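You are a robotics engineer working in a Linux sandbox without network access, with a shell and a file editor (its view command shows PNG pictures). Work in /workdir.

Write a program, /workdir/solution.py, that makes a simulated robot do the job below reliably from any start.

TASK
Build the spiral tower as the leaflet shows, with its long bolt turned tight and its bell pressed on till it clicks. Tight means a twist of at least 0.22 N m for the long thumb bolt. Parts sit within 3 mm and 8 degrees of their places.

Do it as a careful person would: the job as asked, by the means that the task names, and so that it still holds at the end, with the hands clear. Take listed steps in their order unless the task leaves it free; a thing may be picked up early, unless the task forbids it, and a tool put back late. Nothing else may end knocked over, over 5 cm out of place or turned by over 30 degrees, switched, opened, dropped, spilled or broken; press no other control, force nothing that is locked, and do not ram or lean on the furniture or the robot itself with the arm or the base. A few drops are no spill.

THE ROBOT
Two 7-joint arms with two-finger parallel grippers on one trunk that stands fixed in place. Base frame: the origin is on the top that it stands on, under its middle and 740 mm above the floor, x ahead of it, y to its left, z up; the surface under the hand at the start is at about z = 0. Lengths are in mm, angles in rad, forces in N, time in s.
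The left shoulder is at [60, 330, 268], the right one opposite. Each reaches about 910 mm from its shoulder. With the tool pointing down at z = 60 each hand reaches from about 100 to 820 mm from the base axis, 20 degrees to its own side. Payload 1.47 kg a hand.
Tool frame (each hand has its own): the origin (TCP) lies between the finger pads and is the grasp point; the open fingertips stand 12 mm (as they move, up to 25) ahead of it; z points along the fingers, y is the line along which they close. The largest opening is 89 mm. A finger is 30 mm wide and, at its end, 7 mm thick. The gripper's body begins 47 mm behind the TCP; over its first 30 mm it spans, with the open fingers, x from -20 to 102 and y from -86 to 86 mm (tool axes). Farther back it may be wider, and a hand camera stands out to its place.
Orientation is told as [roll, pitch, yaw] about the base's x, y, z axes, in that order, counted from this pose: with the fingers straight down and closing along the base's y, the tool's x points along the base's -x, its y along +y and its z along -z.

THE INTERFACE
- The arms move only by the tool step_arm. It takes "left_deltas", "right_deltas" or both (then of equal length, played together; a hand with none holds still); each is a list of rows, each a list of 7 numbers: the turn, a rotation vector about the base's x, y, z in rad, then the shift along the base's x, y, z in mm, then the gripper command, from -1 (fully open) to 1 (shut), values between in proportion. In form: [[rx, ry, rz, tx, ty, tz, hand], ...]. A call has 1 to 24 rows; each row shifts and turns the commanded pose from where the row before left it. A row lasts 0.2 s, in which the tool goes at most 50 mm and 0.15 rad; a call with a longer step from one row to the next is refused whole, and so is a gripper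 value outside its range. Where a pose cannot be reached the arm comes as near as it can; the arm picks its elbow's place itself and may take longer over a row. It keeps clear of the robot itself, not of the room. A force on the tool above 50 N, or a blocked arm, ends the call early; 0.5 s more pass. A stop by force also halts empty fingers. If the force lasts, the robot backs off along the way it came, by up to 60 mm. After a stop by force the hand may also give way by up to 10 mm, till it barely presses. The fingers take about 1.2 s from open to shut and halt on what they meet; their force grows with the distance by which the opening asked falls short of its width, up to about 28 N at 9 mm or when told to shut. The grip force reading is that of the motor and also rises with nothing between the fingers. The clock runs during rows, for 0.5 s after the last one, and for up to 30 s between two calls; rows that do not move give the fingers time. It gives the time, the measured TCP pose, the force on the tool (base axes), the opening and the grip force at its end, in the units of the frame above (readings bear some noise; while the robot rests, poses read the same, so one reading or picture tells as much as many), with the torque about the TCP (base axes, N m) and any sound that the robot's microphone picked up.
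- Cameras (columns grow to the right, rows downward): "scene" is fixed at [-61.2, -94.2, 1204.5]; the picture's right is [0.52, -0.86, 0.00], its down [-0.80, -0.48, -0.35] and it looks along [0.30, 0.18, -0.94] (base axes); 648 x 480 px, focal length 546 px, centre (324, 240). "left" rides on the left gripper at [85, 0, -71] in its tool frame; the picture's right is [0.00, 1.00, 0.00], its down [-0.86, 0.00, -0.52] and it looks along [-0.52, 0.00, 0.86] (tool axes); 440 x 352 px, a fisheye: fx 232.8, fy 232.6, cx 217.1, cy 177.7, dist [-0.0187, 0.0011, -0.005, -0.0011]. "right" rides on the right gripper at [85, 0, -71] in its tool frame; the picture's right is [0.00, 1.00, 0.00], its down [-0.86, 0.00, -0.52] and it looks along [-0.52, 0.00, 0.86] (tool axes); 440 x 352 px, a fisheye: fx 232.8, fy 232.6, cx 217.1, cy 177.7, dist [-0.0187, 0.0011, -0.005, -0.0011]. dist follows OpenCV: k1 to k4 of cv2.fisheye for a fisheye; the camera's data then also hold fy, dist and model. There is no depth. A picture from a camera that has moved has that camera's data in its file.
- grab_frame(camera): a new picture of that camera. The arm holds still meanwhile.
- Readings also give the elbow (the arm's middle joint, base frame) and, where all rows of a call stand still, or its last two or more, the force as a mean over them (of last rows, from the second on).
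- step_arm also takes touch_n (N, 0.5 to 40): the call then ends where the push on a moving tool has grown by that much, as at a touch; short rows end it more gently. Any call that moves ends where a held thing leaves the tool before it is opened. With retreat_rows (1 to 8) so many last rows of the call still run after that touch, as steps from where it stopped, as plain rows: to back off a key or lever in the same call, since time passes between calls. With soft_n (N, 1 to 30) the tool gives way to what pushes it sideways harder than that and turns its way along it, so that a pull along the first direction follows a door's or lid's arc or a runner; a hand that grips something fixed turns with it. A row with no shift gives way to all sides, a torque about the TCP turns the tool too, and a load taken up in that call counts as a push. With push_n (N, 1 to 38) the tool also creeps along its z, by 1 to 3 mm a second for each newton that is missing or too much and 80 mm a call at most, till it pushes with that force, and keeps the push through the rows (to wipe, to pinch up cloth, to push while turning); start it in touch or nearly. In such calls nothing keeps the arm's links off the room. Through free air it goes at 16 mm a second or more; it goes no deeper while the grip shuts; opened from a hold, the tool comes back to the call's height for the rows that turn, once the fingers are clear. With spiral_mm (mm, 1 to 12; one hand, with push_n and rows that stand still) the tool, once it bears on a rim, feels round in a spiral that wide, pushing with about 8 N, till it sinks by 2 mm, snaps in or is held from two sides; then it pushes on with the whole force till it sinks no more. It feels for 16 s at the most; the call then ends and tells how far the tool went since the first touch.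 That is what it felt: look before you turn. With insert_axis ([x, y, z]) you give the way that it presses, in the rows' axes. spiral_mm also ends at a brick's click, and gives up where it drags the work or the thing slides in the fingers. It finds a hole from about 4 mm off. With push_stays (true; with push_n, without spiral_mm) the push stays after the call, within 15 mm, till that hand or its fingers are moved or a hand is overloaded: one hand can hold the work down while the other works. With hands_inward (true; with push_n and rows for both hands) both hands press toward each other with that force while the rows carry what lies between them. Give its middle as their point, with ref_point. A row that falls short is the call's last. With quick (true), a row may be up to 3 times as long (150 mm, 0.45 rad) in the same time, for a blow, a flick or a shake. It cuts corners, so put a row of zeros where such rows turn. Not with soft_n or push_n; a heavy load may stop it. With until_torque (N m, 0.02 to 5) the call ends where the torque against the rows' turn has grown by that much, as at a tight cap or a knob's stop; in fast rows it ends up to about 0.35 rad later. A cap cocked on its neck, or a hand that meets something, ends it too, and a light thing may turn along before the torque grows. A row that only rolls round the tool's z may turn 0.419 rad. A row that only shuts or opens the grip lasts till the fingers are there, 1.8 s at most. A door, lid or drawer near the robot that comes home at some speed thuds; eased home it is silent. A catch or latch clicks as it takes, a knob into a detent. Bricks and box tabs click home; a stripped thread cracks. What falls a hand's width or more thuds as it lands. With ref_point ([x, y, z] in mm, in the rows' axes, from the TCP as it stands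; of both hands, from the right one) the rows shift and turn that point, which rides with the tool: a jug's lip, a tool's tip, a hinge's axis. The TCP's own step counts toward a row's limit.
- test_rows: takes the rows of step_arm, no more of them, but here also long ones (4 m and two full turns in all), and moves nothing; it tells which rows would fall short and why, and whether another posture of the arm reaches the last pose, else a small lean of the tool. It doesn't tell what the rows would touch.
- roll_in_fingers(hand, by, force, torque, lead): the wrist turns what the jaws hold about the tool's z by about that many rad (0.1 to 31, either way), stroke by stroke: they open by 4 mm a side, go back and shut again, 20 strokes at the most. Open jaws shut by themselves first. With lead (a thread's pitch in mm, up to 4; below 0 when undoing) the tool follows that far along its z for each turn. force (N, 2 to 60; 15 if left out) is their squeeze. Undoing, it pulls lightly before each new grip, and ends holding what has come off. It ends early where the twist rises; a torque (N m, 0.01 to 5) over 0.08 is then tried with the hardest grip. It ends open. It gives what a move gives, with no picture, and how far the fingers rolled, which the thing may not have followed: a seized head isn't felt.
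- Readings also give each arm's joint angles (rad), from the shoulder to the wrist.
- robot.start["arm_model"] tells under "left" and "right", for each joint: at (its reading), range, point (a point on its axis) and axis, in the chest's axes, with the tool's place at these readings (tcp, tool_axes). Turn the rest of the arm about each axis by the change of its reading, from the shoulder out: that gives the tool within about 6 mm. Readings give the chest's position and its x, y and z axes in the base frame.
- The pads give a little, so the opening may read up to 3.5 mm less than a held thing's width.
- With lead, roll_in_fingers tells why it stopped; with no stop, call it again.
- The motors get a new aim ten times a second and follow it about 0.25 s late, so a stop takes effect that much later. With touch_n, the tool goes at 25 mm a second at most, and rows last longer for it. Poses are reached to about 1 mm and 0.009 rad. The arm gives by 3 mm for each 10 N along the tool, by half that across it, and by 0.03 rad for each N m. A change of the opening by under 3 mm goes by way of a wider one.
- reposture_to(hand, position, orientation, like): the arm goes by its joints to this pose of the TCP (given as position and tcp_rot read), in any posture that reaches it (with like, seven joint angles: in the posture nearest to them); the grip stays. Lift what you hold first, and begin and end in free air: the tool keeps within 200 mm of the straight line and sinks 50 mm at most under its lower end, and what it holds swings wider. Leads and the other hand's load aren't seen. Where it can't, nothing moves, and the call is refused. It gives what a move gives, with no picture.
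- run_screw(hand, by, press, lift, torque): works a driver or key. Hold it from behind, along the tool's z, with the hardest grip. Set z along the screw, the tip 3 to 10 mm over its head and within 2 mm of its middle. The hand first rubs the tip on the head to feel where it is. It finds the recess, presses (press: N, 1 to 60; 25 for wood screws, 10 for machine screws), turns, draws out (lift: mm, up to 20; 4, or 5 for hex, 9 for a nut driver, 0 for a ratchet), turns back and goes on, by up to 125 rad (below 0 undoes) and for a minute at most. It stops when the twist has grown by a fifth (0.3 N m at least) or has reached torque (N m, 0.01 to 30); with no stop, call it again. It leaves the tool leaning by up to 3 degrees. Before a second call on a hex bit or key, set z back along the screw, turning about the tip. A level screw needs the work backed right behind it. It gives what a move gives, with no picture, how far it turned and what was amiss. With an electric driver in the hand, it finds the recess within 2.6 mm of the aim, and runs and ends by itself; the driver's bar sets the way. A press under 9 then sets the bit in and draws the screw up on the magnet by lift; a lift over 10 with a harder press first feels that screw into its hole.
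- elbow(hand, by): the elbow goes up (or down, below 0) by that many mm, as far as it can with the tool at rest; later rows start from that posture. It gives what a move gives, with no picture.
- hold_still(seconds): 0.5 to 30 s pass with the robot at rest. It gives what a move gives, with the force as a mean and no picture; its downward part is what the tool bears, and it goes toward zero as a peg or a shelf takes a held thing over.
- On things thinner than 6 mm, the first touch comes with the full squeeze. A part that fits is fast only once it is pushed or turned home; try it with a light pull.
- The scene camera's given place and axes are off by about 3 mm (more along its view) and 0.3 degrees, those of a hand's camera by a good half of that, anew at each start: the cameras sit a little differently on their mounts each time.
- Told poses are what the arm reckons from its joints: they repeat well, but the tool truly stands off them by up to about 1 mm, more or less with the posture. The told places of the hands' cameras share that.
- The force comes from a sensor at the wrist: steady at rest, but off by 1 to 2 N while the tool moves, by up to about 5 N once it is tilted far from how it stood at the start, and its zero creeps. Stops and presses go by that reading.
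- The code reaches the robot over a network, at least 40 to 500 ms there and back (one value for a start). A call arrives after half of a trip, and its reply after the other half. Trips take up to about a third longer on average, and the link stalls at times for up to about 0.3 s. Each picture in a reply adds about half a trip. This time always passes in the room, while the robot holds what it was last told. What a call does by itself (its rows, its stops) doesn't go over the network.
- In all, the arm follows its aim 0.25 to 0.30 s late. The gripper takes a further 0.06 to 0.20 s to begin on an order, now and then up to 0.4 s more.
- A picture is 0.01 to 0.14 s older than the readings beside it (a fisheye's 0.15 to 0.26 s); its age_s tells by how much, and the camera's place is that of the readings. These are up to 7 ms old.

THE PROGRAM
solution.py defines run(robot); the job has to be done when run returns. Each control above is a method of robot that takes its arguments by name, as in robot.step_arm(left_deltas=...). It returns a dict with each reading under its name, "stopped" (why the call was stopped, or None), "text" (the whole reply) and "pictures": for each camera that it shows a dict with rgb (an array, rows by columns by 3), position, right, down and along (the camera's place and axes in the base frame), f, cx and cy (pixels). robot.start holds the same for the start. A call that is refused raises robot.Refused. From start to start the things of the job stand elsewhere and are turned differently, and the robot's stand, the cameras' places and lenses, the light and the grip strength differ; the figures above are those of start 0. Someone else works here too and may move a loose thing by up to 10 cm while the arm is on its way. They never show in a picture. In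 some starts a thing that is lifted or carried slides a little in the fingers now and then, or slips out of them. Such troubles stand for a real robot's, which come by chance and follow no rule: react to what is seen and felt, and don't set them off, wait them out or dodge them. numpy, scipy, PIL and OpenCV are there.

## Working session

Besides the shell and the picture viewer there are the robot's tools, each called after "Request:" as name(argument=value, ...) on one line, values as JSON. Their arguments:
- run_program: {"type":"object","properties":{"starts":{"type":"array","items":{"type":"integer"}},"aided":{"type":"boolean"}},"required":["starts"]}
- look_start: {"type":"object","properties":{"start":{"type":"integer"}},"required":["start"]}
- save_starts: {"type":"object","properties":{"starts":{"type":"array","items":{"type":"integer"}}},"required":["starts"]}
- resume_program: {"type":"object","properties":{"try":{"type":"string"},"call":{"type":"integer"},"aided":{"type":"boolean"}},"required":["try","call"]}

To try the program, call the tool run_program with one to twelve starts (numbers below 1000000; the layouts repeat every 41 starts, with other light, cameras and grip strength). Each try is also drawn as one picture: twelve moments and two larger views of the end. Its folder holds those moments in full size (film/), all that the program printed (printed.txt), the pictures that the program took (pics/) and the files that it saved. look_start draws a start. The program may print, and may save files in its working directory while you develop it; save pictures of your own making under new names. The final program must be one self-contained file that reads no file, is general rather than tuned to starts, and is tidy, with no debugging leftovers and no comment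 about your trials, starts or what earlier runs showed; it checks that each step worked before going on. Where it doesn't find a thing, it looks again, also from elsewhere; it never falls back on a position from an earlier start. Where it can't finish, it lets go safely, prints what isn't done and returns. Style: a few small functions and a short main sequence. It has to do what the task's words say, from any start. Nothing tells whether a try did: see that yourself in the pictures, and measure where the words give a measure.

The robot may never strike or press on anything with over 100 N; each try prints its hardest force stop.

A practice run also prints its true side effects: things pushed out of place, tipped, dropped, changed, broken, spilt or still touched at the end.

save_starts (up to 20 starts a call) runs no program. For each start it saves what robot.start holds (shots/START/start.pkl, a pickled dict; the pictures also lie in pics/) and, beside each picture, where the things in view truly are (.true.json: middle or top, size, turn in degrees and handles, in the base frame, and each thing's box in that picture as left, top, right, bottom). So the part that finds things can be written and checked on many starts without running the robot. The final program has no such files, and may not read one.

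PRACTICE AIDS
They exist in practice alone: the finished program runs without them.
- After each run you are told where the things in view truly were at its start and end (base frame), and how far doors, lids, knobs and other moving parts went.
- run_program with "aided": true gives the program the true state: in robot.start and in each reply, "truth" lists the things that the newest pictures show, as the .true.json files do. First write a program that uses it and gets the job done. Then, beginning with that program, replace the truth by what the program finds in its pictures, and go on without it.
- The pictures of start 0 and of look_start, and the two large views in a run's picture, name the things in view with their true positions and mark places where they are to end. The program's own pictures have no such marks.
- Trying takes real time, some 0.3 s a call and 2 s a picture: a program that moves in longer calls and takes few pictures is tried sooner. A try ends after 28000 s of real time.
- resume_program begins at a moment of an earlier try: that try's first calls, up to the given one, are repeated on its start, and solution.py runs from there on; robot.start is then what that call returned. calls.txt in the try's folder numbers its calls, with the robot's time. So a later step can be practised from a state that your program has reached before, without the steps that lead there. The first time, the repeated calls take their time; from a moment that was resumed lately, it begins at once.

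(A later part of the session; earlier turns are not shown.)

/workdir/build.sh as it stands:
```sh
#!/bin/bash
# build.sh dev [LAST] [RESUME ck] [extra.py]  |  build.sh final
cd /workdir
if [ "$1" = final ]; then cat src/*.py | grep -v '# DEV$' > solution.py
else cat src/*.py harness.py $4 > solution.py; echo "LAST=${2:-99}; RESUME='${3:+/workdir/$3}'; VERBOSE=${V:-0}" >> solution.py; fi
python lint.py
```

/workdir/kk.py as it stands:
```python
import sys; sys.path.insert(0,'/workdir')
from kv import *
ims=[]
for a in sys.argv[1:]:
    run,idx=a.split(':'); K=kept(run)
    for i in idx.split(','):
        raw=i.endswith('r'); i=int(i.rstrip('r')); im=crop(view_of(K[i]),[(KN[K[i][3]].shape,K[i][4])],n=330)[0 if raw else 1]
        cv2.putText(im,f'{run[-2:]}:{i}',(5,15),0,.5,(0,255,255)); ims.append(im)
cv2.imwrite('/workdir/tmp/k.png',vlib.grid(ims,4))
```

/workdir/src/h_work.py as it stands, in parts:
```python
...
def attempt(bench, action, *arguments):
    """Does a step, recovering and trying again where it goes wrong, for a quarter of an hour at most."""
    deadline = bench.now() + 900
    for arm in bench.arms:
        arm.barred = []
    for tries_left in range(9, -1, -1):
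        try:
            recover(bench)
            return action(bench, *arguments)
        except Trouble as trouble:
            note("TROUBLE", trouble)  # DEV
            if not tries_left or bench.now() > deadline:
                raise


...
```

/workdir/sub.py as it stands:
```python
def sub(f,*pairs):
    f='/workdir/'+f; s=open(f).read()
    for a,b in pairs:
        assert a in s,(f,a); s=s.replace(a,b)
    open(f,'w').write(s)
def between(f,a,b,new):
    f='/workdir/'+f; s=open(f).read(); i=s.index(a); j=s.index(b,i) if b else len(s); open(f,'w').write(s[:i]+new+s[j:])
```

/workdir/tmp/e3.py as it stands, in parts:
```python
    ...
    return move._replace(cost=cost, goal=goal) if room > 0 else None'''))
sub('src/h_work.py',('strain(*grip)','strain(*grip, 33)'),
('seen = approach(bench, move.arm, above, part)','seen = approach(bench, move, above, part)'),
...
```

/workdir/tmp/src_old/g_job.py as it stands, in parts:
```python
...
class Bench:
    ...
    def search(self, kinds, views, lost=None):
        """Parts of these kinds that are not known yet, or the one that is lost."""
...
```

View /workdir/tmp/k.png

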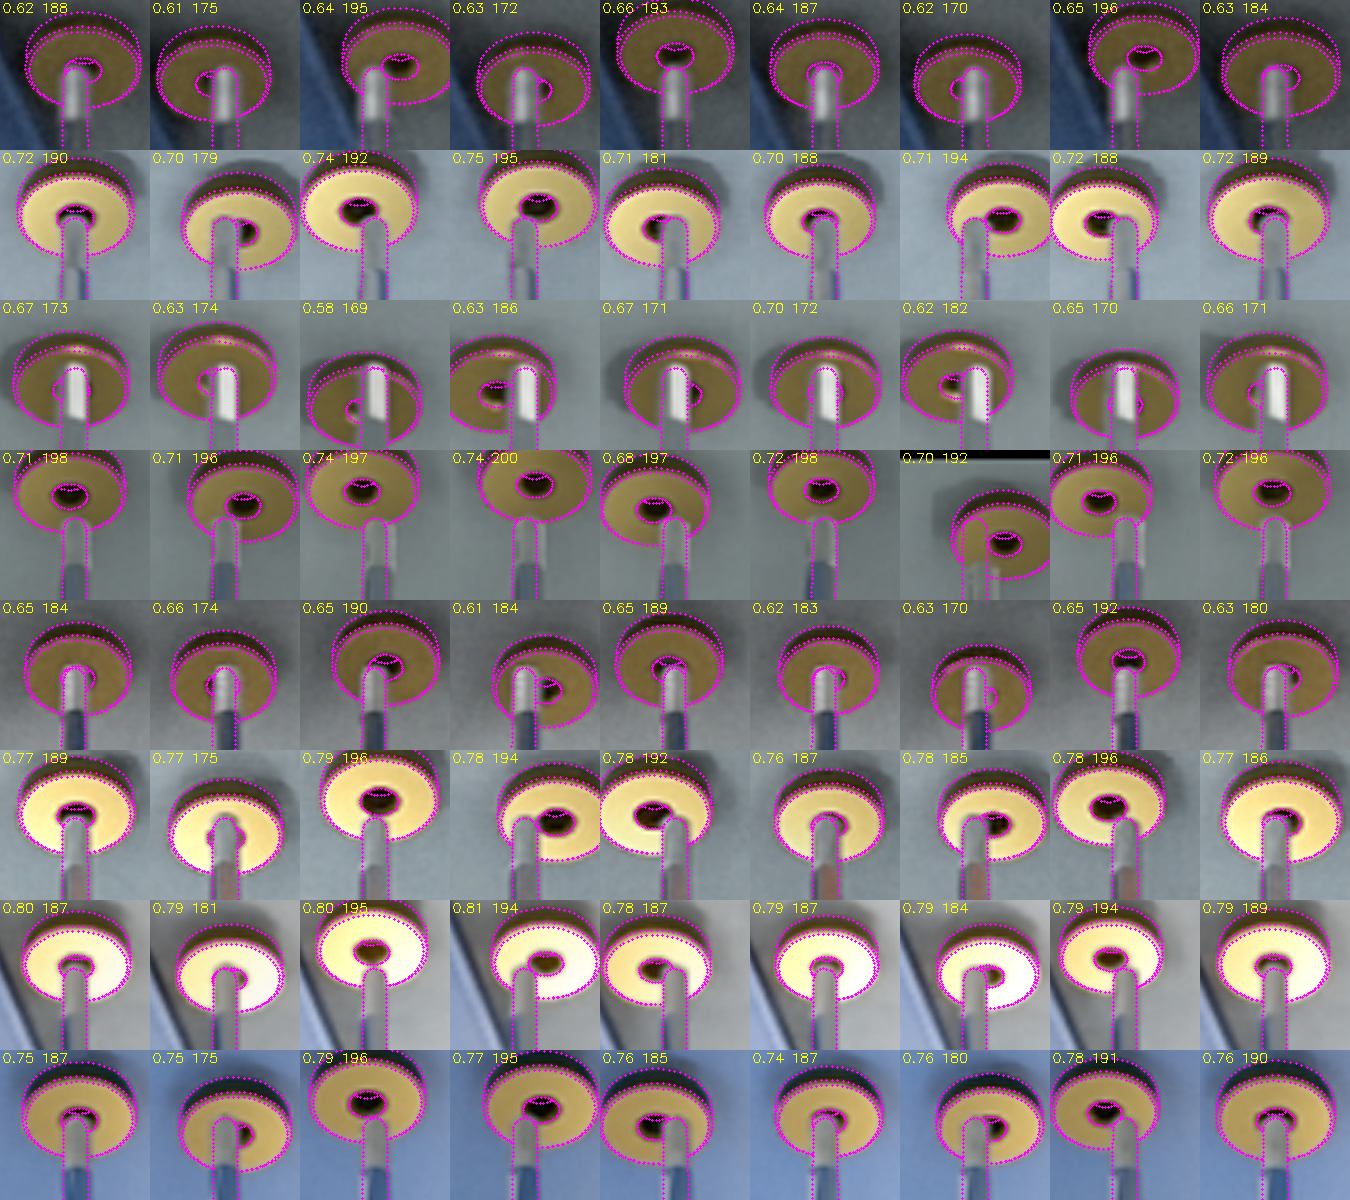

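```bash
cd /workdir && python - <<'E'
import glob,re,numpy as np
o=[]
for r in sorted(glob.glob('runs/02[78]_start*')):
    for l in open(r+'/log.txt'):
        m=re.search(r' aim (\S+) (\d+) \[(.*)\]',l)
        if m: o.append((round(float(np.hypot(*map(float,m[3].split()[:2]))),1),r[-7:],m[1],m[2]))
print(sorted(o)[-8:])
E
sed -n 1,84p src/b_parts.py; sed -n 1,172p src/d_find.py; sed -n 1,96p src/e_arm.py
```

```text
[(1.2, 'start52', '0.6', '165'), (1.2, 'start54', '0.57', '420'), (1.3, 'start51', '0.68', '281'), (1.6, 'start43', '0.6', '190'), (1.6, 'start51', '0.58', '186'), (1.7, 'start51', '0.58', '166'), (1.7, 'start54', '0.59', '135'), (1.8, 'start51', '0.59', '164')]


# ---------------------------------------------------------------- the parts

def hexed(profile, hexagonal):
    """Like lathe, but the loop's first points sweep hexagons, whose flats face along x."""
    sections = []
    for i in range(24):
        angle, swell = PI / 2 + i * PI / 12, 1 / np.cos((i % 4 - 2) * PI / 12)
        loop = [(r * swell if k < hexagonal else r, z) for k, (r, z) in enumerate(profile)]
        sections.append([(r * np.cos(angle), r * np.sin(angle), z) for r, z in loop])
    return loft(sections, True)


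def boss(bore, z):
    return hexed([(11, z), (11, z + 4.7), (9.8, z + 5.9), (bore + 1.2, z + 5.9), (bore, z + 4.7), (bore, z)], 3)


def hub(bore, radius, height):
    """A bored cylinder with a socket for a boss underneath."""
    return hexed([(11.4, 6.3), (11.4, 0), (radius, 0), (radius, height), (bore, height), (bore, 6.3)], 2)


def star(z0, z1):
    """The bolt's knob, with two of its six lobes along y."""
    outline = [(r, PI / 2 + i * PI / 3 + turn) for i in range(6) for r, turn in ((17, -0.085), (17, 0.085), (13.8, PI / 6))]
    return loft([[(0, 0, z) if axis else (r * np.cos(a), r * np.sin(a), z)
                  for axis, z in ((True, z0), (False, z0), (False, z1), (True, z1))] for r, a in outline], True)


def board(length, width, height, corner=8.0):
    outline = [(sx * (length / 2 - corner) + corner * np.cos(a), sy * (width / 2 - corner) + corner * np.sin(a))
               for k, (sx, sy) in enumerate([(1, 1), (-1, 1), (-1, -1), (1, -1)])
               for a in (k + np.linspace(0, 1, 5)) * PI / 2]
    return loft([[(x, y, z) for x, y in outline] for z in (0, height)])


def half_turn(r0, r1, z0, z1):
    """A strip that sinks by one ramp's height on its way round the -x side."""
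    return loft([[(-r * np.sin(PI * t), r * np.cos(PI * t), z + RAMP_RISE * (1 - t))
                  for r, z in ((r0, z0), (r1, z0), (r1, z1), (r0, z1))] for t in np.linspace(0, 1, 19)])


def trough(y0, y1, z0, z1):
    """A strip that slopes along the chute."""
    return loft([[(x, y, z + fall) for y, z in ((y0, z0), (y1, z0), (y1, z1), (y0, z1))]
                 for x, fall in ((-32.7, 0), (32.7, -4.8))])


def all_round(z, depth, width, count=12, fits=True):
    return [Grip((0, 0, z), PI * i / count, depth, width, fits) for i in range(count)]


def radial(radius, z, degrees, depth, width, fits=True):
    """Grips that close along a radius of the part."""
    return [Grip((radius * np.cos(a), radius * np.sin(a), z), a, depth, width, fits) for a in np.radians(degrees)]


def endwise(length, depth):
    """The grip from end to end of a round part that lies on its side."""
    return [Grip((0, 0, length / 2), 0, depth, length, False, PI / 2)]


class Grip(NamedTuple):
    """Where the pads meet a part: the middle of that line, the way they close, and half the line's length."""
    point: tuple
    angle: float
    depth: float
    width: float
    fits: bool = True   # false for a grip that only serves to move the part about
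    roll: float = 0.0   # how far the line leans from the part's z

    @property
    def frame(self):
        return pose(*self.point, self.angle - PI / 2, 0, self.roll)


@dataclass(eq=False)
class Kind:
    name: str
    colour: str
    shape: Shape
    turns: int           # how often it looks the same in a full turn; 0 if its turn does not matter
    grips: list = ()


# ---------------------------------------------------------------- finding things from above

CELL, MAP_LEVEL = 2.0, 8.0
MAP_CORNER, MAP_SIZE = np.array([-200.0, -1100.0]), np.array([1200, 2100])
PLACES = np.dstack([*np.indices((MAP_SIZE / CELL).astype(int)), np.ones((MAP_SIZE / CELL).astype(int))])
PLACES = PLACES * (CELL, CELL, MAP_LEVEL) + (*MAP_CORNER, 0)


def median(light, size):
    return cv2.medianBlur((light * 45).astype(np.uint8), size) / 45


def ramp_up(value, low, high):
    return np.clip((value - low) / (high - low), 0, 1)


def overlap(sure, outline):
    """Shared area of a colour and an outline over their joint area, counted near the outline."""
    shared = np.sum(sure * outline)
    return shared / (outline.sum() + np.sum(sure * cv2.dilate(outline, square(9))) - shared)


class Plan:
    """A view laid flat on the table, with how surely each cell shows each colour."""

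    def __init__(self, view):
        self.view = view
        coarse, size = PLACES[1::3, 1::3], PLACES.shape[1::-1]
        pixels, steep = view.project(coarse), (view.eye[2] - MAP_LEVEL) / norm(coarse - view.eye)
        seen = view.shows(pixels) & (steep > 0.45)
        for tris in view.hidden:
            seen[seen] = ~view.covered(coarse[seen], tris)
        pixels, self.steep, seen = (cv2.resize(layer.astype(np.float32), size) for layer in (pixels, steep, seen))
        self.seen = cv2.erode(seen, square(3)) > 0.99
        r, g, b = np.log(cv2.remap(view.rgb, pixels, None, cv2.INTER_LINEAR) + 8).transpose(2, 0, 1)
        self.warmth, self.light = r - b, (r + g + b) / 3
        self.colours = {name: np.float16(sure * self.seen) for name, sure in self.sort(r - b, g - (r + b) / 2).items()}

    def sort(self, warm, green):
        grey = ramp_up(warm, -0.4, -0.2) * ramp_up(warm, 0.45, 0.3) * ramp_up(green, 0.3, 0.15)
        table = self.seen & (grey > 0.9)
        table = table if table.sum() > 500 else self.seen
        tint = warm - np.quantile(warm[table], 0.3)
        table = table & (tint < 0.06)
        ground = median(np.where(table, self.light, np.median(self.light[table])), 71)
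        around, near = median(self.light, 27), median(self.light, 9)
        gold = ramp_up(green - 0.13 * warm, 0.02, 0.06) * ramp_up(warm, 0.1, 0.3) * ramp_up(green - warm, 0.1, -0.1)
        orange = np.maximum(ramp_up(warm, 0.75, 0.95), ramp_up(warm, 0.25, 0.5) * ramp_up(green, 0.03, -0.02))
        return {"green": ramp_up(green, 0.4, 0.7) * ramp_up(green - warm, 0, 0.2),
                "blue": ramp_up(warm, -0.3, -0.45) * ramp_up(green, 0.3, 0.15),
                "brass": cv2.dilate(gold, square(3)) * 0.7 + 0.3 * gold,
                "orange": orange * (1 - gold),
                "wood": ramp_up(warm, 0.25, 0.4) * ramp_up(warm, 1.1, 0.95) * ramp_up(green, 0.25, 0.18),
                "white": grey * ramp_up(self.light - ground + 2 * np.clip(tint, -0.05, 0.12), 0.1, 0.35),
                "black": ramp_up(around - self.light, 0.4, 0.75) * ramp_up(abs(warm), 0.65, 0.4) * (green < 0.3),
                "steel": ramp_up(abs(self.light - near), 0.05, 0.25) * ramp_up(warm, -0.55, -0.35) * (warm < 0.3)}

    def cast(self, points):
        """The cells at which these points appear."""
        eye = self.view.eye
        flat = eye[:2] + (points[..., :2] - eye[:2]) * (eye[2] - MAP_LEVEL) / (eye[2] - points[..., 2:])
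        return (flat - MAP_CORNER) / CELL

    def outline(self, tris, corner, size):
        """The share of each cell of a window that the triangles cover."""
        tris = tris[np.linalg.det(tris - self.view.eye) < 0]
        fine = fill(np.zeros(np.multiply(size, 3), np.uint8), (self.cast(tris) - corner) * 3 + 1, itertools.repeat(1))
        return cv2.resize(fine.astype(np.float32), tuple(size[::-1]), interpolation=cv2.INTER_AREA)

    def without(self, parts, only=None):
        """A copy in which these parts, or only their pieces of one colour, have no colour."""
        taken = np.zeros(self.seen.shape, np.uint8)
        for part in parts:
            for colour, tris in part.kind.coats:
                if only in (None, colour):
                    fill(taken, self.cast(apply(part.T, tris)), itertools.repeat(1))
        free, rest = cv2.dilate(taken, square(5)) == 0, copy.copy(self)
        rest.colours = {name: sure * free for name, sure in self.colours.items()}
        return rest

    def blobs(self, colour, least):
        """Middle and half size of each patch of a colour that has at least so many cells."""
        mask = cv2.morphologyEx((self.colours[colour] > 0.5).astype(np.uint8), cv2.MORPH_CLOSE, square(3))
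        stats = cv2.connectedComponentsWithStats(mask)[2][1:]
        return [(np.array([top + h // 2, left + w // 2]), max(w, h) // 2)
                for left, top, w, h, area in stats if area > max(least, 17)]

    def best_pose(self, kind, rest, middle, half):
        """The pose near a patch at which a part explains most of its colour, and how well (0 to 1)."""
        eye, anchor = self.view.eye, apply(rest, kind.coats[0][1].reshape(-1, 3))
        anchor = (anchor.min(0) + anchor.max(0)) / 2
        spot = eye[:2] + (middle * CELL + MAP_CORNER - eye[:2]) * (eye[2] - anchor[2]) / (eye[2] - MAP_LEVEL)
        centred = pose(-anchor[0], -anchor[1]) @ rest
        size = norm(apply(centred, kind.shape.corners)[:, :2]).max()
        span = 2 * PI if abs(rest[2, 2]) < 0.99 else 2 * PI / (kind.turns or np.inf)
        best, slack = (-np.inf, 0.0, rest), half // 2 + 4
        for yaw in np.linspace(0, span, int(span * size / 6) + 1, endpoint=False):
            T = pose(*spot, 0, yaw) @ centred
            cells = self.cast(apply(T, kind.shape.corners))
            corner = np.floor(cells.min(0)).astype(int) - 4
            extent = np.ceil(cells.max(0)).astype(int) + 5 - corner
            if np.any(corner < slack) or np.any(corner + extent + slack > self.seen.shape):
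                continue
            window = tuple(slice(c - slack, c + e + slack) for c, e in zip(corner, extent))
            layers = [(self.colours[colour][window], self.outline(apply(T, tris), corner, extent))
                      for colour, tris in kind.coats]
            gain = sum(cv2.matchTemplate((sure - 0.4 * self.seen[window]).astype(np.float32), outline, cv2.TM_CCORR)
                       for sure, outline in layers)
            if gain.max() > best[0]:
                i, j = np.unravel_index(gain.argmax(), gain.shape)
                share = np.prod([overlap(sure[i:i + extent[0], j:j + extent[1]], outline) for sure, outline in layers])
                best = gain.max(), share ** (1 / len(layers)), pose((i - slack) * CELL, (j - slack) * CELL) @ T
        return best[1:]

    def sightings(self, kind, heights, fallen):
        """(overlap, part) for each place at which a part of this kind could lie; a fallen one in any way, on anything."""
        least = 0.1 * np.prod(np.sort(np.ptp(kind.coats[0][1].reshape(-1, 3), axis=0))[1:]) / CELL ** 2
        found, plan = [], self
        for _ in range(2):
            for middle, half in plan.blobs(kind.colour, least):
                point = PLACES[tuple(middle)]
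                levels, top = [heights.floor(point) * (kind not in (BASE, TRAY))], heights.met(self.view.eye, point)
                levels += [top] * bool(fallen and 40 < top < 200)
                for rest, level in itertools.product(resting_poses(kind)[:None if fallen else 1], levels):
                    share, T = plan.best_pose(kind, raised(rest, level), middle, half)
                    if share > 0.3:
                        found.append((share, Part(kind, T)))
            plan = self.without([part for _, part in found])
        return found


def border(plans, axis, start, end):
    """The clearest long straight line on the bare table between two places on a base axis, or None."""
    steps = []
    for plan in plans:
        busy = ~plan.seen | (sum(plan.colours[c] for c in ("blue", "green", "orange")) > 0.3)
        bare = (cv2.dilate(busy.astype(np.uint8), square(11)) == 0) & (PLACES[..., 0] > 150)
        bare &= (PLACES[..., 0] < 650) if axis else (abs(PLACES[..., 1]) < 800)
        shade = np.stack([plan.light, 3 * plan.warmth])
        step = np.roll(shade, 2, axis + 1) - np.roll(shade, -2, axis + 1)
        middle = np.ma.median(np.ma.array(step, mask=np.stack([~bare] * 2)), 2 - axis)
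        steps.append(abs(middle.filled(0)).sum(0) * (bare.sum(1 - axis) > 60))
    places = np.arange(len(steps[0])) * CELL + MAP_CORNER[axis]
    score = np.max(steps, 0) * ((places - start) * (places - end) < 0)
    lines = places[score > max(0.15, 0.5 * score.max())]
    return min(lines, key=lambda line: abs(line - start), default=None)


def find_leaflet(plans):
    """Where the lower edge of the leaflet stands: the broad pale patch at the far side of the table."""
    paper = sum(p.colours["white"] * p.steep for p in plans) / (sum(p.seen * p.steep for p in plans) + 1e-6)
    half = int(LEAFLET_WIDTH / 2 / CELL)
    pattern = np.full((30, 2 * half + 40), -1, np.float32)
    pattern[15:, 20:-20] = 1
    score = cv2.filter2D(paper.astype(np.float32), -1, pattern)
    score *= (abs(PLACES[..., 0] - 520) < 110) & (abs(PLACES[..., 1]) < 400)
    return pose(*PLACES[np.unravel_index(score.argmax(), score.shape)][:2])


@functools.lru_cache(None)
def resting_poses(kind):
    """The ways in which a part can lie on a level surface, the usual one first."""
    middle, faces = kind.shape.centre, ConvexHull(kind.shape.corners).equations
    heights = -faces[:, :3] @ middle - faces[:, 3]
    downs = [] if kind is BOLT else [-UP]
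    for down, height in sorted(zip(faces[:, :3], heights), key=lambda face: face[1]):
        stable = np.all(faces[:, :3] @ (middle + height * down) + faces[:, 3] < 0.01)
        if kind.turns != 1:
            down = np.array([-norm(down[:2]), 0, down[2]])
        if stable and all(down @ other < 0.85 for other in downs):


# ---------------------------------------------------------------- the hand and the room round it

DOWN = np.diag([-1.0, 1.0, -1.0, 1.0])
CAMERA = np.array([85.0, 0.0, -71.0])
FULLY_OPEN, PLAY = 89.0, 9.0
BODY = [(-38, 38, -62, 62, -250, -76), (-22, 38, -62, 62, -76, -45), (40, 104, -25, 25, -110, -48),
        (-78, -40, -25, 25, -180, -120)]


class Trouble(Exception):
    """A step did not go as it should."""


class NoWay(Trouble):
    """The hand cannot get to a pose."""


def fingertip(opening):
    """How far the fingers reach ahead of the TCP; they swing forward as they close."""
    return np.sqrt(55 ** 2 - (35.5 - (FULLY_OPEN - opening) / 2) ** 2) - 30


def finger_boxes(opening, tip):
    """Pads, ribs and knuckles as (x0, x1, y0, y1, z0, z1) in the tool frame."""
    y = opening / 2
    one = [(-15, 15, y, y + 7, tip - 40, tip), (-7, 7, y + 7, y + 14, tip - 45, tip - 9),
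           (-19, 19, y, y + 42, -80, tip - 42)]
    return [b for x0, x1, y0, y1, z0, z1 in one for b in ((x0, x1, y0, y1, z0, z1), (x0, x1, -y1, -y0, z0, z1))]


def hand_tris(T, opening):
    return apply(T, np.concatenate([box(*b) for b in finger_boxes(opening, fingertip(opening)) + BODY[:2]]))


@functools.lru_cache(None)
def hand_points(width, play):
    """Points that fill the fingers and the rest of a hand that is about to close on this width."""
    def filled(boxes, spacing):
        return np.array([p for b in boxes for p in itertools.product(
            *[np.linspace(lo, hi, int((hi - lo) / spacing) + 2) for lo, hi in np.reshape(b, (3, 2))])])
    boxes = finger_boxes(width + play, fingertip(width))
    return filled(boxes[:4], 4.5), filled(boxes[4:] + BODY, 18)


class Heights:
    """The height of whatever stands on each square millimetre of the table."""

    def __init__(self, solids, walls):
        tris = np.concatenate(solids)
        tris = tris[np.cross(tris[:, 1] - tris[:, 0], tris[:, 2] - tris[:, 0])[:, 2] > 1e-3]
        tris = tris[np.argsort(tris[..., 2].max(1))]
        exact = fill(np.zeros(MAP_SIZE, np.float32), tris[..., :2] - MAP_CORNER, tris[..., 2].max(1).tolist())
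        front, right = (np.array([walls.front, walls.right]) - MAP_CORNER).astype(int)
        exact[front:] = exact[:, :right] = 2000
        self.solids, self.walls = solids, walls
        self.near, self.wide = cv2.dilate(exact, square(3)), cv2.dilate(exact, square(21))
        self.loose = cv2.dilate(exact * (exact < 300), square(51))

    @staticmethod
    def cells(points):
        return tuple(np.moveaxis(np.clip(np.round(points[..., :2] - MAP_CORNER), 0, MAP_SIZE - 1).astype(int), -1, 0))

    def at(self, points, wide=False):
        return (self.wide if wide else self.near)[self.cells(points)]

    def floor(self, point):
        """The level on which a loose part lies here: that of the table, of a tray or of the base."""
        around = point[:2] + 12 * np.array(list(itertools.product((-1, 0, 1), repeat=2)))
        height = np.median(self.at(around))
        return 0.0 if height < 2 else TRAY_FLOOR if height < BOARD_TOP - 1 else BOARD_TOP

    def met(self, eye, point):
        """The height at which the line of sight to a point first comes close to something."""
        ray = np.linspace(eye, point, 100)
        return np.max(ray[:, 2] * (ray[:, 2] <= self.at(ray, wide=True)))

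    def above(self, points, wide=False):
        """The least height of these points over what is below them."""
        return np.min(points[..., 2] - self.at(points, wide))

    def buried(self, points):
        """The share of these points that lie inside or under something."""
        return np.mean(points[:, 2] < self.at(points) - 2)

    def passes(self, points, ample):
        """Whether these points are high enough to travel; if asked, amply clear of all that could be knocked over."""
        return (self.above(points, wide=True) > 14 and points[:, 2].min() > 45 + 10 * ample
                and not (ample and np.min(points[:, 2] - self.loose[self.cells(points)]) < 36))

    def under_hand(self, T, width):
        """The room left under a hand that stands at T, a little more open than the width."""
        fingers, body = hand_points(round(width), PLAY)
        return min(self.above(apply(T, fingers)), self.above(apply(T, body), wide=True) - 4)
```

```bash
cd /workdir && cat > tmp/e2.py <<'E'
from sub import *
sub('src/h_work.py',('''    except Trouble as trouble:
        missing''','''    except (Trouble, robot.Refused) as trouble:
        missing'''))
E
PYTHONPATH=. python tmp/e2.py && ./build.sh dev
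```

```text
(no output)
```

Request:
run_program(starts=[82,83,85,87,49,56,98,59])

```text
start 82: the program ran to its end; ended at 1175 s after 684 calls; force stops 0; side effects: none; picture: runs/030_start82/film.png
truly, at the start (base frame, mm): spiral tower base middle [236.0, 54.0, 14.0], turned 2.0 degrees; foot drum middle [446.0, 33.0, 15.0], turned 114.0 degrees; catch cup middle [177.0, -363.0, 8.0], turned -159.0 degrees; run-out chute middle [384.0, -150.0, 21.0], turned 174.0 degrees; spiral ramp middle [168.0, 222.0, 11.0], turned -31.0 degrees; spiral ramp middle [349.0, 421.0, 15.0], turned -1.0 degrees; spiral ramp middle [538.0, -343.0, 12.0], turned 100.0 degrees; spiral ramp middle [454.0, 285.0, 15.0], turned 1.0 degrees; spiral ramp middle [446.0, 426.0, 15.0], turned 4.0 degrees; spiral ramp middle [182.0, 453.0, 14.0], turned -115.0 degrees; spiral ramp middle [357.0, 279.0, 15.0], turned 0.0 degrees; funnel bracket middle [356.0, -210.0, 15.0], turned 82.0 degrees; brass collar middle [531.0, -256.0, 4.0], turned -66.0 degrees; ball funnel middle [376.0, -73.0, 16.0], turned 91.0 degrees; bell post middle [266.0, -105.0, 22.0], turned 102.0 degrees; long thumb bolt middle [520.0, -474.0, 14.0], turned 12.0 degrees
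truly, at the end (base frame, mm): spiral tower base middle [237.0, 53.0, 14.0], turned 2.0 degrees; foot drum middle [196.0, 65.0, 37.0], turned 62.0 degrees; catch cup middle [298.0, 23.0, 30.0], turned -175.0 degrees; run-out chute middle [234.0, 21.0, 39.0], turned 2.0 degrees; spiral ramp middle [179.0, 64.0, 57.0], turned 2.0 degrees; spiral ramp middle [215.0, 66.0, 93.0], turned -178.0 degrees; spiral ramp middle [179.0, 65.0, 129.0], turned 2.0 degrees; spiral ramp middle [214.0, 66.0, 69.0], turned -178.0 degrees; spiral ramp middle [179.0, 65.0, 105.0], turned 2.0 degrees; spiral ramp middle [215.0, 66.0, 117.0], turned -178.0 degrees; spiral ramp middle [179.0, 65.0, 81.0], turned 2.0 degrees; funnel bracket middle [185.0, 84.0, 141.0], turned 2.0 degrees; ball funnel middle [173.0, 103.0, 160.0], turned 124.0 degrees; long thumb bolt middle [196.0, 65.0, 99.0], turned -171.0 degrees; brass bell middle [298.0, 24.0, 56.0], turned -34.0 degrees

start 83: the program ran to its end; ended at 1386 s after 721 calls; force stops 0; side effects: none; picture: runs/030_start83/film.png
truly, at the start (base frame, mm): spiral tower base middle [345.0, -194.0, 14.0], turned 98.0 degrees; foot drum middle [121.0, -576.0, 15.0], turned 169.0 degrees; catch cup middle [302.0, -595.0, 12.0], turned -94.0 degrees; run-out chute middle [181.0, -427.0, 17.0], turned -129.0 degrees; spiral ramp middle [176.0, 36.0, 11.0], turned -61.0 degrees; spiral ramp middle [366.0, 172.0, 15.0], turned -4.0 degrees; spiral ramp middle [361.0, -429.0, 15.0], turned 99.0 degrees; spiral ramp middle [551.0, 76.0, 12.0], turned 62.0 degrees; spiral ramp middle [491.0, 191.0, 15.0], turned -86.0 degrees; spiral ramp middle [269.0, 171.0, 15.0], turned 0.0 degrees; spiral ramp middle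 [357.0, 25.0, 15.0], turned 122.0 degrees; funnel bracket middle [267.0, -741.0, 11.0], turned -48.0 degrees; brass collar middle [487.0, -320.0, 4.0], turned 168.0 degrees; ball funnel middle [175.0, -142.0, 16.0], turned 162.0 degrees; bell post middle [543.0, -485.0, 22.0], turned 116.0 degrees; long thumb bolt middle [513.0, -680.0, 9.0], turned 166.0 degrees
truly, at the end (base frame, mm): spiral tower base middle [345.0, -194.0, 14.0], turned 98.0 degrees; catch cup middle [369.0, -130.0, 30.0], turned -9.0 degrees; run-out chute middle [377.0, -195.0, 39.0], turned 98.0 degrees; spiral ramp middle [340.0, -252.0, 105.0], turned 98.0 degrees; spiral ramp middle [335.0, -218.0, 93.0], turned -82.0 degrees; spiral ramp middle [340.0, -253.0, 81.0], turned 98.0 degrees; spiral ramp middle [335.0, -218.0, 69.0], turned -82.0 degrees; spiral ramp middle [340.0, -253.0, 129.0], turned 99.0 degrees; spiral ramp middle [335.0, -217.0, 117.0], turned -82.0 degrees; spiral ramp middle [340.0, -253.0, 57.0], turned 98.0 degrees; funnel bracket middle [320.0, -249.0, 141.0], turned 99.0 degrees; brass collar middle [337.0, -235.0, 156.0], turned -171.0 degrees; ball funnel middle [302.0, -263.0, 160.0], turned 154.0 degrees; long thumb bolt middle [337.0, -236.0, 99.0], turned -119.0 degrees; brass bell middle [369.0, -130.0, 56.0], turned 120.0 degrees

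start 85: the program ran to its end; ended at 1363 s after 666 calls; force stops 0; side effects: none; picture: runs/030_start85/film.png
truly, at the start (base frame, mm): spiral tower base middle [316.0, -228.0, 14.0], turned -87.0 degrees; foot drum middle [177.0, -333.0, 15.0], turned 27.0 degrees; catch cup middle [418.0, -689.0, 8.0], turned 172.0 degrees; run-out chute middle [314.0, -577.0, 21.0], turned -168.0 degrees; spiral ramp middle [229.0, -40.0, 16.0], turned 80.0 degrees; spiral ramp middle [326.0, 156.0, 15.0], turned 5.0 degrees; spiral ramp middle [271.0, -670.0, 14.0], turned -43.0 degrees; spiral ramp middle [557.0, 107.0, 11.0], turned -1.0 degrees; spiral ramp middle [422.0, 170.0, 15.0], turned 10.0 degrees; spiral ramp middle [157.0, 199.0, 14.0], turned 152.0 degrees; spiral ramp middle [412.0, 4.0, 15.0], turned -88.0 degrees; funnel bracket middle [406.0, -577.0, 15.0], turned -10.0 degrees; brass collar middle [544.0, -735.0, 4.0], turned -130.0 degrees; ball funnel middle [353.0, -439.0, 20.0], turned -46.0 degrees; bell post middle [580.0, -487.0, 22.0], turned -8.0 degrees; long thumb bolt middle [412.0, -362.0, 13.0], turned 150.0 degrees
truly, at the end (base frame, mm): spiral tower base middle [313.0, -230.0, 14.0], turned -87.0 degrees; foot drum middle [324.0, -190.0, 37.0], turned -28.0 degrees; catch cup middle [285.0, -292.0, 30.0], turned 158.0 degrees; run-out chute middle [281.0, -228.0, 39.0], turned -87.0 degrees; spiral ramp middle [324.0, -172.0, 57.0], turned -88.0 degrees; spiral ramp middle [325.0, -207.0, 69.0], turned 92.0 degrees; spiral ramp middle [324.0, -172.0, 129.0], turned -87.0 degrees; spiral ramp middle [325.0, -208.0, 93.0], turned 92.0 degrees; spiral ramp middle [324.0, -172.0, 105.0], turned -88.0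 degrees; spiral ramp middle [325.0, -208.0, 117.0], turned 92.0 degrees; spiral ramp middle [324.0, -172.0, 81.0], turned -88.0 degrees; funnel bracket middle [343.0, -178.0, 141.0], turned -87.0 degrees; ball funnel middle [362.0, -165.0, 160.0], turned -56.0 degrees; bell post middle [285.0, -292.0, 36.0], turned -35.0 degrees; long thumb bolt middle [324.0, -190.0, 99.0], turned -136.0 degrees; brass bell middle [285.0, -292.0, 56.0], turned 125.0 degrees

start 87: the program ran to its end; ended at 1317 s after 648 calls; force stops 0; side effects: none; picture: runs/030_start87/film.png
truly, at the start (base frame, mm): spiral tower base middle [320.0, -205.0, 14.0], turned -90.0 degrees; foot drum middle [197.0, -304.0, 15.0], turned 67.0 degrees; catch cup middle [281.0, -580.0, 12.0], turned -139.0 degrees; run-out chute middle [397.0, -735.0, 17.0], turned -43.0 degrees; spiral ramp middle [234.0, 100.0, 15.0], turned 79.0 degrees; spiral ramp middle [348.0, 193.0, 15.0], turned -4.0 degrees; spiral ramp middle [354.0, -433.0, 15.0], turned -113.0 degrees; spiral ramp middle [443.0, 38.0, 15.0], turned -174.0 degrees; spiral ramp middle [526.0, 231.0, 13.0], turned 64.0 degrees; spiral ramp middle [234.0, 279.0, 14.0], turned 144.0 degrees; spiral ramp middle [349.0, 50.0, 15.0], turned -3.0 degrees; funnel bracket middle [569.0, -667.0, 11.0], turned -47.0 degrees; brass collar middle [166.0, -535.0, 4.0], turned -136.0 degrees; ball funnel middle [399.0, -545.0, 20.0], turned 51.0 degrees; bell post middle [351.0, -350.0, 22.0], turned 89.0 degrees; long thumb bolt middle [133.0, -609.0, 9.0], turned 36.0 degrees
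truly, at the end (base frame, mm): spiral tower base middle [319.0, -204.0, 14.0], turned -90.0 degrees; catch cup middle [287.0, -264.0, 30.0], turned -139.0 degrees; run-out chute middle [287.0, -200.0, 39.0], turned -89.0 degrees; spiral ramp middle [332.0, -147.0, 105.0], turned -90.0 degrees; spiral ramp middle [332.0, -182.0, 93.0], turned 90.0 degrees; spiral ramp middle [332.0, -147.0, 57.0], turned -90.0 degrees; spiral ramp middle [332.0, -182.0, 69.0], turned 90.0 degrees; spiral ramp middle [332.0, -147.0, 129.0], turned -89.0 degrees; spiral ramp middle [332.0, -182.0, 117.0], turned 90.0 degrees; spiral ramp middle [332.0, -146.0, 81.0], turned -90.0 degrees; funnel bracket middle [351.0, -153.0, 141.0], turned -89.0 degrees; ball funnel middle [370.0, -141.0, 160.0], turned 23.0 degrees; bell post middle [287.0, -264.0, 36.0], turned -105.0 degrees; long thumb bolt middle [332.0, -164.0, 99.0], turned -118.0 degrees; brass bell middle [287.0, -264.0, 56.0], turned -52.0 degrees

start 49: the program ran to its end; ended at 1190 s after 655 calls; force stops 0; side effects: none; picture: runs/030_start49/film.png
truly, at the start (base frame, mm): spiral tower base middle [166.0, -9.0, 14.0], turned 74.0 degrees; foot drum middle [180.0, -311.0, 15.0], turned 93.0 degrees; catch cup middle [440.0, -553.0, 8.0], turned 110.0 degrees; run-out chute middle [441.0, -428.0, 21.0], turned -93.0 degrees; spiral ramp middle [259.0, 223.0, 15.0], turned 7.0 degrees; spiral ramp middle [344.0, 375.0, 15.0], turned 1.0 degrees; spiral ramp middle [365.0, -237.0, 15.0], turned 3.0 degrees; spiral ramp middle [452.0, 241.0, 15.0], turned 3.0 degrees; spiral ramp middle [471.0, 445.0, 16.0], turned -138.0 degrees; spiral ramp middle [247.0, 365.0, 15.0], turned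 5.0 degrees; spiral ramp middle [355.0, 233.0, 15.0], turned 2.0 degrees; funnel bracket middle [272.0, -297.0, 15.0], turned 28.0 degrees; brass collar middle [251.0, -415.0, 8.0], turned 33.0 degrees; ball funnel middle [470.0, -271.0, 20.0], turned 133.0 degrees; bell post middle [431.0, -61.0, 22.0], turned -58.0 degrees; long thumb bolt middle [507.0, -419.0, 13.0], turned -36.0 degrees
truly, at the end (base frame, mm): spiral tower base middle [164.0, -11.0, 14.0], turned 74.0 degrees; catch cup middle [211.0, 39.0, 30.0], turned -146.0 degrees; run-out chute middle [194.0, -23.0, 39.0], turned 74.0 degrees; spiral ramp middle [136.0, -63.0, 57.0], turned 75.0 degrees; spiral ramp middle [146.0, -29.0, 117.0], turned -105.0 degrees; spiral ramp middle [137.0, -63.0, 81.0], turned 75.0 degrees; spiral ramp middle [146.0, -29.0, 69.0], turned -105.0 degrees; spiral ramp middle [137.0, -63.0, 129.0], turned 75.0 degrees; spiral ramp middle [146.0, -29.0, 93.0], turned -105.0 degrees; spiral ramp middle [137.0, -63.0, 105.0], turned 75.0 degrees; funnel bracket middle [120.0, -51.0, 141.0], turned 75.0 degrees; ball funnel middle [98.0, -56.0, 160.0], turned -122.0 degrees; long thumb bolt middle [141.0, -46.0, 99.0], turned -179.0 degrees; brass bell middle [212.0, 38.0, 56.0], turned -134.0 degrees

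start 56: the program ran to its end; ended at 946 s after 578 calls; force stops 0; side effects: none; picture: runs/030_start56/film.png
truly, at the start (base frame, mm): spiral tower base middle [376.0, -215.0, 14.0], turned 6.0 degrees; foot drum middle [174.0, -565.0, 15.0], turned -126.0 degrees; catch cup middle [383.0, -566.0, 12.0], turned 14.0 degrees; run-out chute middle [170.0, -467.0, 17.0], turned 83.0 degrees; spiral ramp middle [167.0, -82.0, 11.0], turned 111.0 degrees; spiral ramp middle [318.0, 213.0, 15.0], turned 4.0 degrees; spiral ramp middle [566.0, -526.0, 11.0], turned 75.0 degrees; spiral ramp middle [435.0, 85.0, 15.0], turned 6.0 degrees; spiral ramp middle [473.0, 265.0, 14.0], turned 58.0 degrees; spiral ramp middle [222.0, 175.0, 15.0], turned -4.0 degrees; spiral ramp middle [338.0, 72.0, 15.0], turned 5.0 degrees; funnel bracket middle [610.0, -676.0, 11.0], turned -49.0 degrees; brass collar middle [100.0, -615.0, 4.0], turned -129.0 degrees; ball funnel middle [305.0, -382.0, 20.0], turned 125.0 degrees; bell post middle [253.0, -694.0, 22.0], turned 20.0 degrees; long thumb bolt middle [248.0, -476.0, 16.0], turned 26.0 degrees
truly, at the end (base frame, mm): spiral tower base middle [377.0, -216.0, 14.0], turned 6.0 degrees; catch cup middle [440.0, -241.0, 30.0], turned 66.0 degrees; run-out chute middle [376.0, -248.0, 39.0], turned 5.0 degrees; spiral ramp middle [319.0, -209.0, 57.0], turned 6.0 degrees; spiral ramp middle [355.0, -206.0, 117.0], turned -174.0 degrees; spiral ramp middle [320.0, -209.0, 105.0], turned 6.0 degrees; spiral ramp middle [354.0, -205.0, 69.0], turned -174.0 degrees; spiral ramp middle [320.0, -209.0, 129.0], turned 6.0 degrees; spiral ramp middle [355.0, -206.0, 93.0], turned -174.0 degrees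; spiral ramp middle [319.0, -209.0, 81.0], turned 6.0 degrees; funnel bracket middle [324.0, -189.0, 141.0], turned 6.0 degrees; ball funnel middle [311.0, -170.0, 160.0], turned 176.0 degrees; long thumb bolt middle [336.0, -207.0, 99.0], turned 17.0 degrees; brass bell middle [440.0, -242.0, 56.0], turned -119.0 degrees

start 98: the program ran to its end; ended at 1149 s after 629 calls; force stops 0; side effects: none; picture: runs/030_start98/film.png
truly, at the start (base frame, mm): spiral tower base middle [286.0, -48.0, 14.0], turned 5.0 degrees; foot drum middle [184.0, 75.0, 15.0], turned -3.0 degrees; catch cup middle [472.0, -506.0, 8.0], turned 120.0 degrees; run-out chute middle [185.0, -287.0, 17.0], turned 115.0 degrees; spiral ramp middle [184.0, 213.0, 12.0], turned -97.0 degrees; spiral ramp middle [366.0, 372.0, 15.0], turned -4.0 degrees; spiral ramp middle [302.0, -199.0, 16.0], turned -85.0 degrees; spiral ramp middle [466.0, 29.0, 11.0], turned 172.0 degrees; spiral ramp middle [463.0, 371.0, 15.0], turned 1.0 degrees; spiral ramp middle [269.0, 371.0, 15.0], turned 0.0 degrees; spiral ramp middle [434.0, 218.0, 15.0], turned -157.0 degrees; funnel bracket middle [449.0, -357.0, 15.0], turned -17.0 degrees; brass collar middle [267.0, -473.0, 4.0], turned -76.0 degrees; ball funnel middle [613.0, -306.0, 16.0], turned -126.0 degrees; bell post middle [435.0, -192.0, 26.0], turned 160.0 degrees; long thumb bolt middle [279.0, -532.0, 9.0], turned 80.0 degrees
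truly, at the end (base frame, mm): spiral tower base middle [285.0, -48.0, 14.0], turned 5.0 degrees; catch cup middle [348.0, -75.0, 30.0], turned -174.0 degrees; run-out chute middle [283.0, -80.0, 39.0], turned 5.0 degrees; spiral ramp middle [227.0, -41.0, 81.0], turned 5.0 degrees; spiral ramp middle [262.0, -37.0, 117.0], turned -175.0 degrees; spiral ramp middle [227.0, -40.0, 57.0], turned 5.0 degrees; spiral ramp middle [262.0, -37.0, 69.0], turned -175.0 degrees; spiral ramp middle [227.0, -40.0, 129.0], turned 5.0 degrees; spiral ramp middle [262.0, -37.0, 93.0], turned -175.0 degrees; spiral ramp middle [227.0, -40.0, 105.0], turned 5.0 degrees; funnel bracket middle [232.0, -20.0, 141.0], turned 5.0 degrees; brass collar middle [244.0, -39.0, 156.0], turned 21.0 degrees; ball funnel middle [219.0, -1.0, 160.0], turned -61.0 degrees; long thumb bolt middle [244.0, -38.0, 99.0], turned 154.0 degrees; brass bell middle [348.0, -75.0, 56.0], turned 170.0 degrees

start 59: the program ran to its end; ended at 1337 s after 680 calls; force stops 0; side effects: none; picture: runs/030_start59/film.png
truly, at the start (base frame, mm): spiral tower base middle [201.0, -58.0, 14.0], turned 117.0 degrees; foot drum middle [165.0, -308.0, 15.0], turned 119.0 degrees; catch cup middle [432.0, -127.0, 8.0], turned -35.0 degrees; run-out chute middle [144.0, -545.0, 17.0], turned 6.0 degrees; spiral ramp middle [169.0, 156.0, 14.0], turned -142.0 degrees; spiral ramp middle [344.0, 330.0, 15.0], turned -8.0 degrees; spiral ramp middle [364.0, -262.0, 15.0], turned -96.0 degrees; spiral ramp middle [423.0, 8.0, 11.0], turned 8.0 degrees; spiral ramp middle [440.0, 322.0, 15.0], turned -3.0 degrees; spiral ramp middle [247.0, 334.0, 15.0], turned -4.0 degrees; spiral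 ramp middle [380.0, 175.0, 15.0], turned -101.0 degrees; funnel bracket middle [333.0, -585.0, 11.0], turned 95.0 degrees; brass collar middle [628.0, -491.0, 4.0], turned 164.0 degrees; ball funnel middle [365.0, -365.0, 20.0], turned 137.0 degrees; bell post middle [524.0, -347.0, 22.0], turned 88.0 degrees; long thumb bolt middle [277.0, -473.0, 12.0], turned 102.0 degrees
truly, at the end (base frame, mm): spiral tower base middle [195.0, -63.0, 14.0], turned 117.0 degrees; foot drum middle [201.0, -104.0, 37.0], turned 117.0 degrees; catch cup middle [196.0, 5.0, 30.0], turned -47.0 degrees; run-out chute middle [225.0, -52.0, 39.0], turned 117.0 degrees; spiral ramp middle [209.0, -120.0, 57.0], turned 117.0 degrees; spiral ramp middle [193.0, -88.0, 117.0], turned -63.0 degrees; spiral ramp middle [209.0, -120.0, 81.0], turned 117.0 degrees; spiral ramp middle [193.0, -88.0, 69.0], turned -63.0 degrees; spiral ramp middle [209.0, -120.0, 129.0], turned 117.0 degrees; spiral ramp middle [193.0, -88.0, 93.0], turned -63.0 degrees; spiral ramp middle [209.0, -120.0, 105.0], turned 117.0 degrees; funnel bracket middle [189.0, -122.0, 141.0], turned 117.0 degrees; ball funnel middle [177.0, -141.0, 160.0], turned -130.0 degrees; long thumb bolt middle [201.0, -104.0, 99.0], turned 46.0 degrees; brass bell middle [196.0, 5.0, 56.0], turned -133.0 degrees
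```

```bash
cd /workdir && N=12 ./tr 030 | cut -c1-170; for r in runs/030_start*; do echo $r; awk '/=== step 12/{f=1} /=== step 14/{f=0} f' $r/log.txt | grep " tip \| aim \| thread \| roll \|TROUBLE" | cut -c1-150; done; python kk.py $(for r in runs/030_start*; do echo ${r#runs/}:$(awk '/=== step 12/{f=1} /=== step 13/{f=0} f' $r/log.txt | grep " aim " | tail -1 | sed 's/.*#//'); done)
```

```text
-- 030_start49
  s0 107 204s spiral [-1.   -0.94 -0.3   0.02 -0.01 -0.  ]
  s2 187 324s spiral [ 0.04  0.88  0.11  0.    0.02 -0.01]
  s14 571 1048s spiral [-0.51 -0.32 -0.05 -0.01 -0.    0.  ]
-- 030_start56
  s0 76 136s spiral [ 0.31 -0.94 -0.4   0.    0.   -0.01]
  s14 505 849s spiral [-1.49  0.28 -1.78  0.   -0.02 -0.  ]
-- 030_start59
  s1 112 212s the fingers met something at the catch cup
  s2 201 384s spiral [ 0.19 -0.58  0.65  0.02 -0.    0.  ]
  s3 229 430s spiral [ 1.56 -1.03  0.75  0.02 -0.    0.01]
  s10 429 743s spiral [ 2.51  0.23 -0.49  0.01  0.   -0.02]
  s15 582 1138s > reposture_to ['heard: thud', 'stopped (right hand): the held thing left the to
  s15 582 1138s stopped (right hand): the held thing left the tool; the commanded pose i
  s15 620 1239s spiral [-3.24 -2.21 -0.23 -0.01 -0.01 -0.01]
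-- 030_start82
  s2 145 244s spiral [ 0.72 -1.45  0.54  0.02  0.03 -0.02]
  s3 169 273s the green ramp has slid in the fingers
  s7 305 448s stopped (left hand): the held thing left the tool; the commanded pose is
  s7 344 538s REFUSED reposture_to it found no way there; nothing moved
  s14 593 1049s spiral [-1.39 -0.2  -0.88 -0.   -0.01 -0.  ]
-- 030_start83
  s10 358 555s the fingers missed the funnel bracket
  s12 446 702s stopped (right hand): the held thing left the tool; the commanded pose i
  s12 448 705s stopped in row 2 (right hand): the held thing left the tool; the command
  s14 606 1177s REFUSED reposture_to it found no way there; nothing moved
-- 030_start85
  s0 96 211s spiral [-2.56 -1.54  0.01  0.   -0.    0.04]
  s8 315 578s REFUSED reposture_to it found no way there; nothing moved
  s9 396 731s spiral [1.98 1.31 5.13 0.   0.01 0.01]
  s9 402 755s spiral [ 2.71  0.59  5.4  -0.    0.    0.03]
  s9 411 783s spiral [ 2.18  1.22  5.55 -0.    0.01  0.  ]
  s9 412 784s the green ramp does not go in
  s14 588 1243s REFUSED reposture_to it found no way there; nothing moved
-- 030_start87
  s0 53 125s REFUSED reposture_to it found no way there; nothing moved
  s0 76 178s spiral [-0.94  1.3  -0.2  -0.    0.03  0.03]
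  s5 241 436s stopped (right hand): the held thing left the tool; the commanded pose i
-- 030_start98
  s2 109 190s REFUSED reposture_to it found no way there; nothing moved
  s2 146 248s the fingers missed the chute
  s3 211 381s spiral [-2.75  0.8   0.8  -0.   -0.03  0.02]
  s5 243 423s REFUSED reposture_to it found no way there; nothing moved
  s14 562 1053s spiral [-1.71  0.2  -1.06  0.01 -0.   -0.01]
runs/030_start49
519 801/1026 tip [ 0.76  1.39  0.02  0.01 -0.01 -0.  ] #79
522 803/1030 tip [ 0.21  0.88  0.02  0.01 -0.   -0.  ] #80
522 803/1030 aim 0.52 189 [ 0.61  0.56 -0.01] #81
529 821/1083 thread [-0.9   0.05  6.8   0.    0.   -0.  ] [-0.6  0.5  1.2]
543 1007/1550 roll the twist at the wrist rose to the torque asked for [141.3 -45.5 188.3]
runs/030_start56
454 617/835 tip [0. 0. 0. 0. 0. 0.] #70
457 619/838 tip [ 0.  0. -0.  0.  0.  0.] #71
457 619/838 aim 0.59 188 [ 1.72  1.56 -0.01] #72
464 635/916 thread [-1.7  -1.35  6.29  0.   -0.01  0.  ] [-1.  -2.9 -1.8]
478 813/1297 roll the twist at the wrist rose to the torque asked for [ 335.8 -207.2  187.9]
runs/030_start59
510 859/1160 tip [-1.04 -1.11  0.04 -0.01  0.01  0.  ] #76
513 862/1164 tip [-0.49 -0.28  0.02 -0.    0.    0.  ] #77
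513 862/1164 aim 0.47 186 [ 0.08  0.41 -0.  ] #78
520 880/1243 thread [ 1.09  1.65  8.7   0.   -0.   -0.  ] [ 2.4  1.2 -1.5]
534 1062/1691 roll the twist at the wrist rose to the torque asked for [ 206.  -101.8  186.3]
runs/030_start82
545 811/1117 tip [ 0.82 -2.21 -0.03 -0.01 -0.01 -0.  ] #86
548 813/1120 tip [ 0.24 -0.05  0.   -0.   -0.   -0.  ] #87
548 813/1120 aim 0.48 187 [1.08 2.2  0.  ] #88
552 827/1208 thread [-0.28 -0.2   6.92 -0.    0.    0.  ] [ 0.1 -0.8  0.5]
566 1008/1661 roll the twist at the wrist rose to the torque asked for [196.3  64.6 188.6]
runs/030_start83
446 702/939 TROUBLE stopped (right hand): the held thing left the tool; the commanded pose is now the measured one
448 705/951 TROUBLE stopped in row 2 (right hand): the held thing left the tool; the commanded pose is now the measured one
481 755/1004 tip [-1.52  0.05 -0.02  0.    0.01  0.  ] #74
484 757/1008 tip [-0.03  0.25  0.    0.    0.    0.  ] #75
484 757/1008 aim 0.56 189 [ 1.28  0.56 -0.  ] #76
491 774/1078 thread [-3.27 -0.62  6.76  0.    0.01 -0.  ] [-3.7  0.5  2.2]
521 986/1570 roll the twist at the wrist rose to the torque asked for [ 337.1 -235.8  189.3]
runs/030_start85
523 962/1416 tip [ 0.96  0.28  0.04  0.   -0.01 -0.  ] #82
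526 965/1420 tip [-1.1   0.2  -0.04  0.    0.01  0.  ] #83
526 965/1420 aim 0.61 185 [-1.28 -0.96 -0.02] #84
533 983/1478 thread [ 0.65  1.81  8.7   0.   -0.   -0.  ] [-0.5  1.2 -0.4]
547 1166/1834 roll the twist at the wrist rose to the torque asked for [ 323.9 -190.   190.1]
runs/030_start87
534 961/1236 tip [-3.71 -1.56  0.06 -0.01  0.02 -0.  ] #81
537 964/1240 tip [ 0.12 -0.22  0.   -0.   -0.    0.  ] #82
537 964/1240 aim 0.61 186 [-0.58  0.34 -0.01] #83
544 982/1285 thread [-0.2   1.11  6.61  0.    0.   -0.  ] [ 0.1 -0.2  0.3]
558 1165/1705 roll the twist at the wrist rose to the torque asked for [ 331.5 -163.9  188.2]
runs/030_start98
513 812/1062 tip [ 0.35  0.83  0.01  0.01 -0.   -0.  ] #78
516 815/1065 tip [-0.07  0.55  0.01  0.    0.   -0.  ] #79
516 815/1065 aim 0.54 184 [0.26 0.34 0.  ] #80
523 832/1117 thread [ 1.18  0.22  6.38  0.   -0.   -0.  ] [-0.8  0.1  0.3]
537 1014/1558 roll the twist at the wrist rose to the torque asked for [243.4 -38.3 189.6]
```

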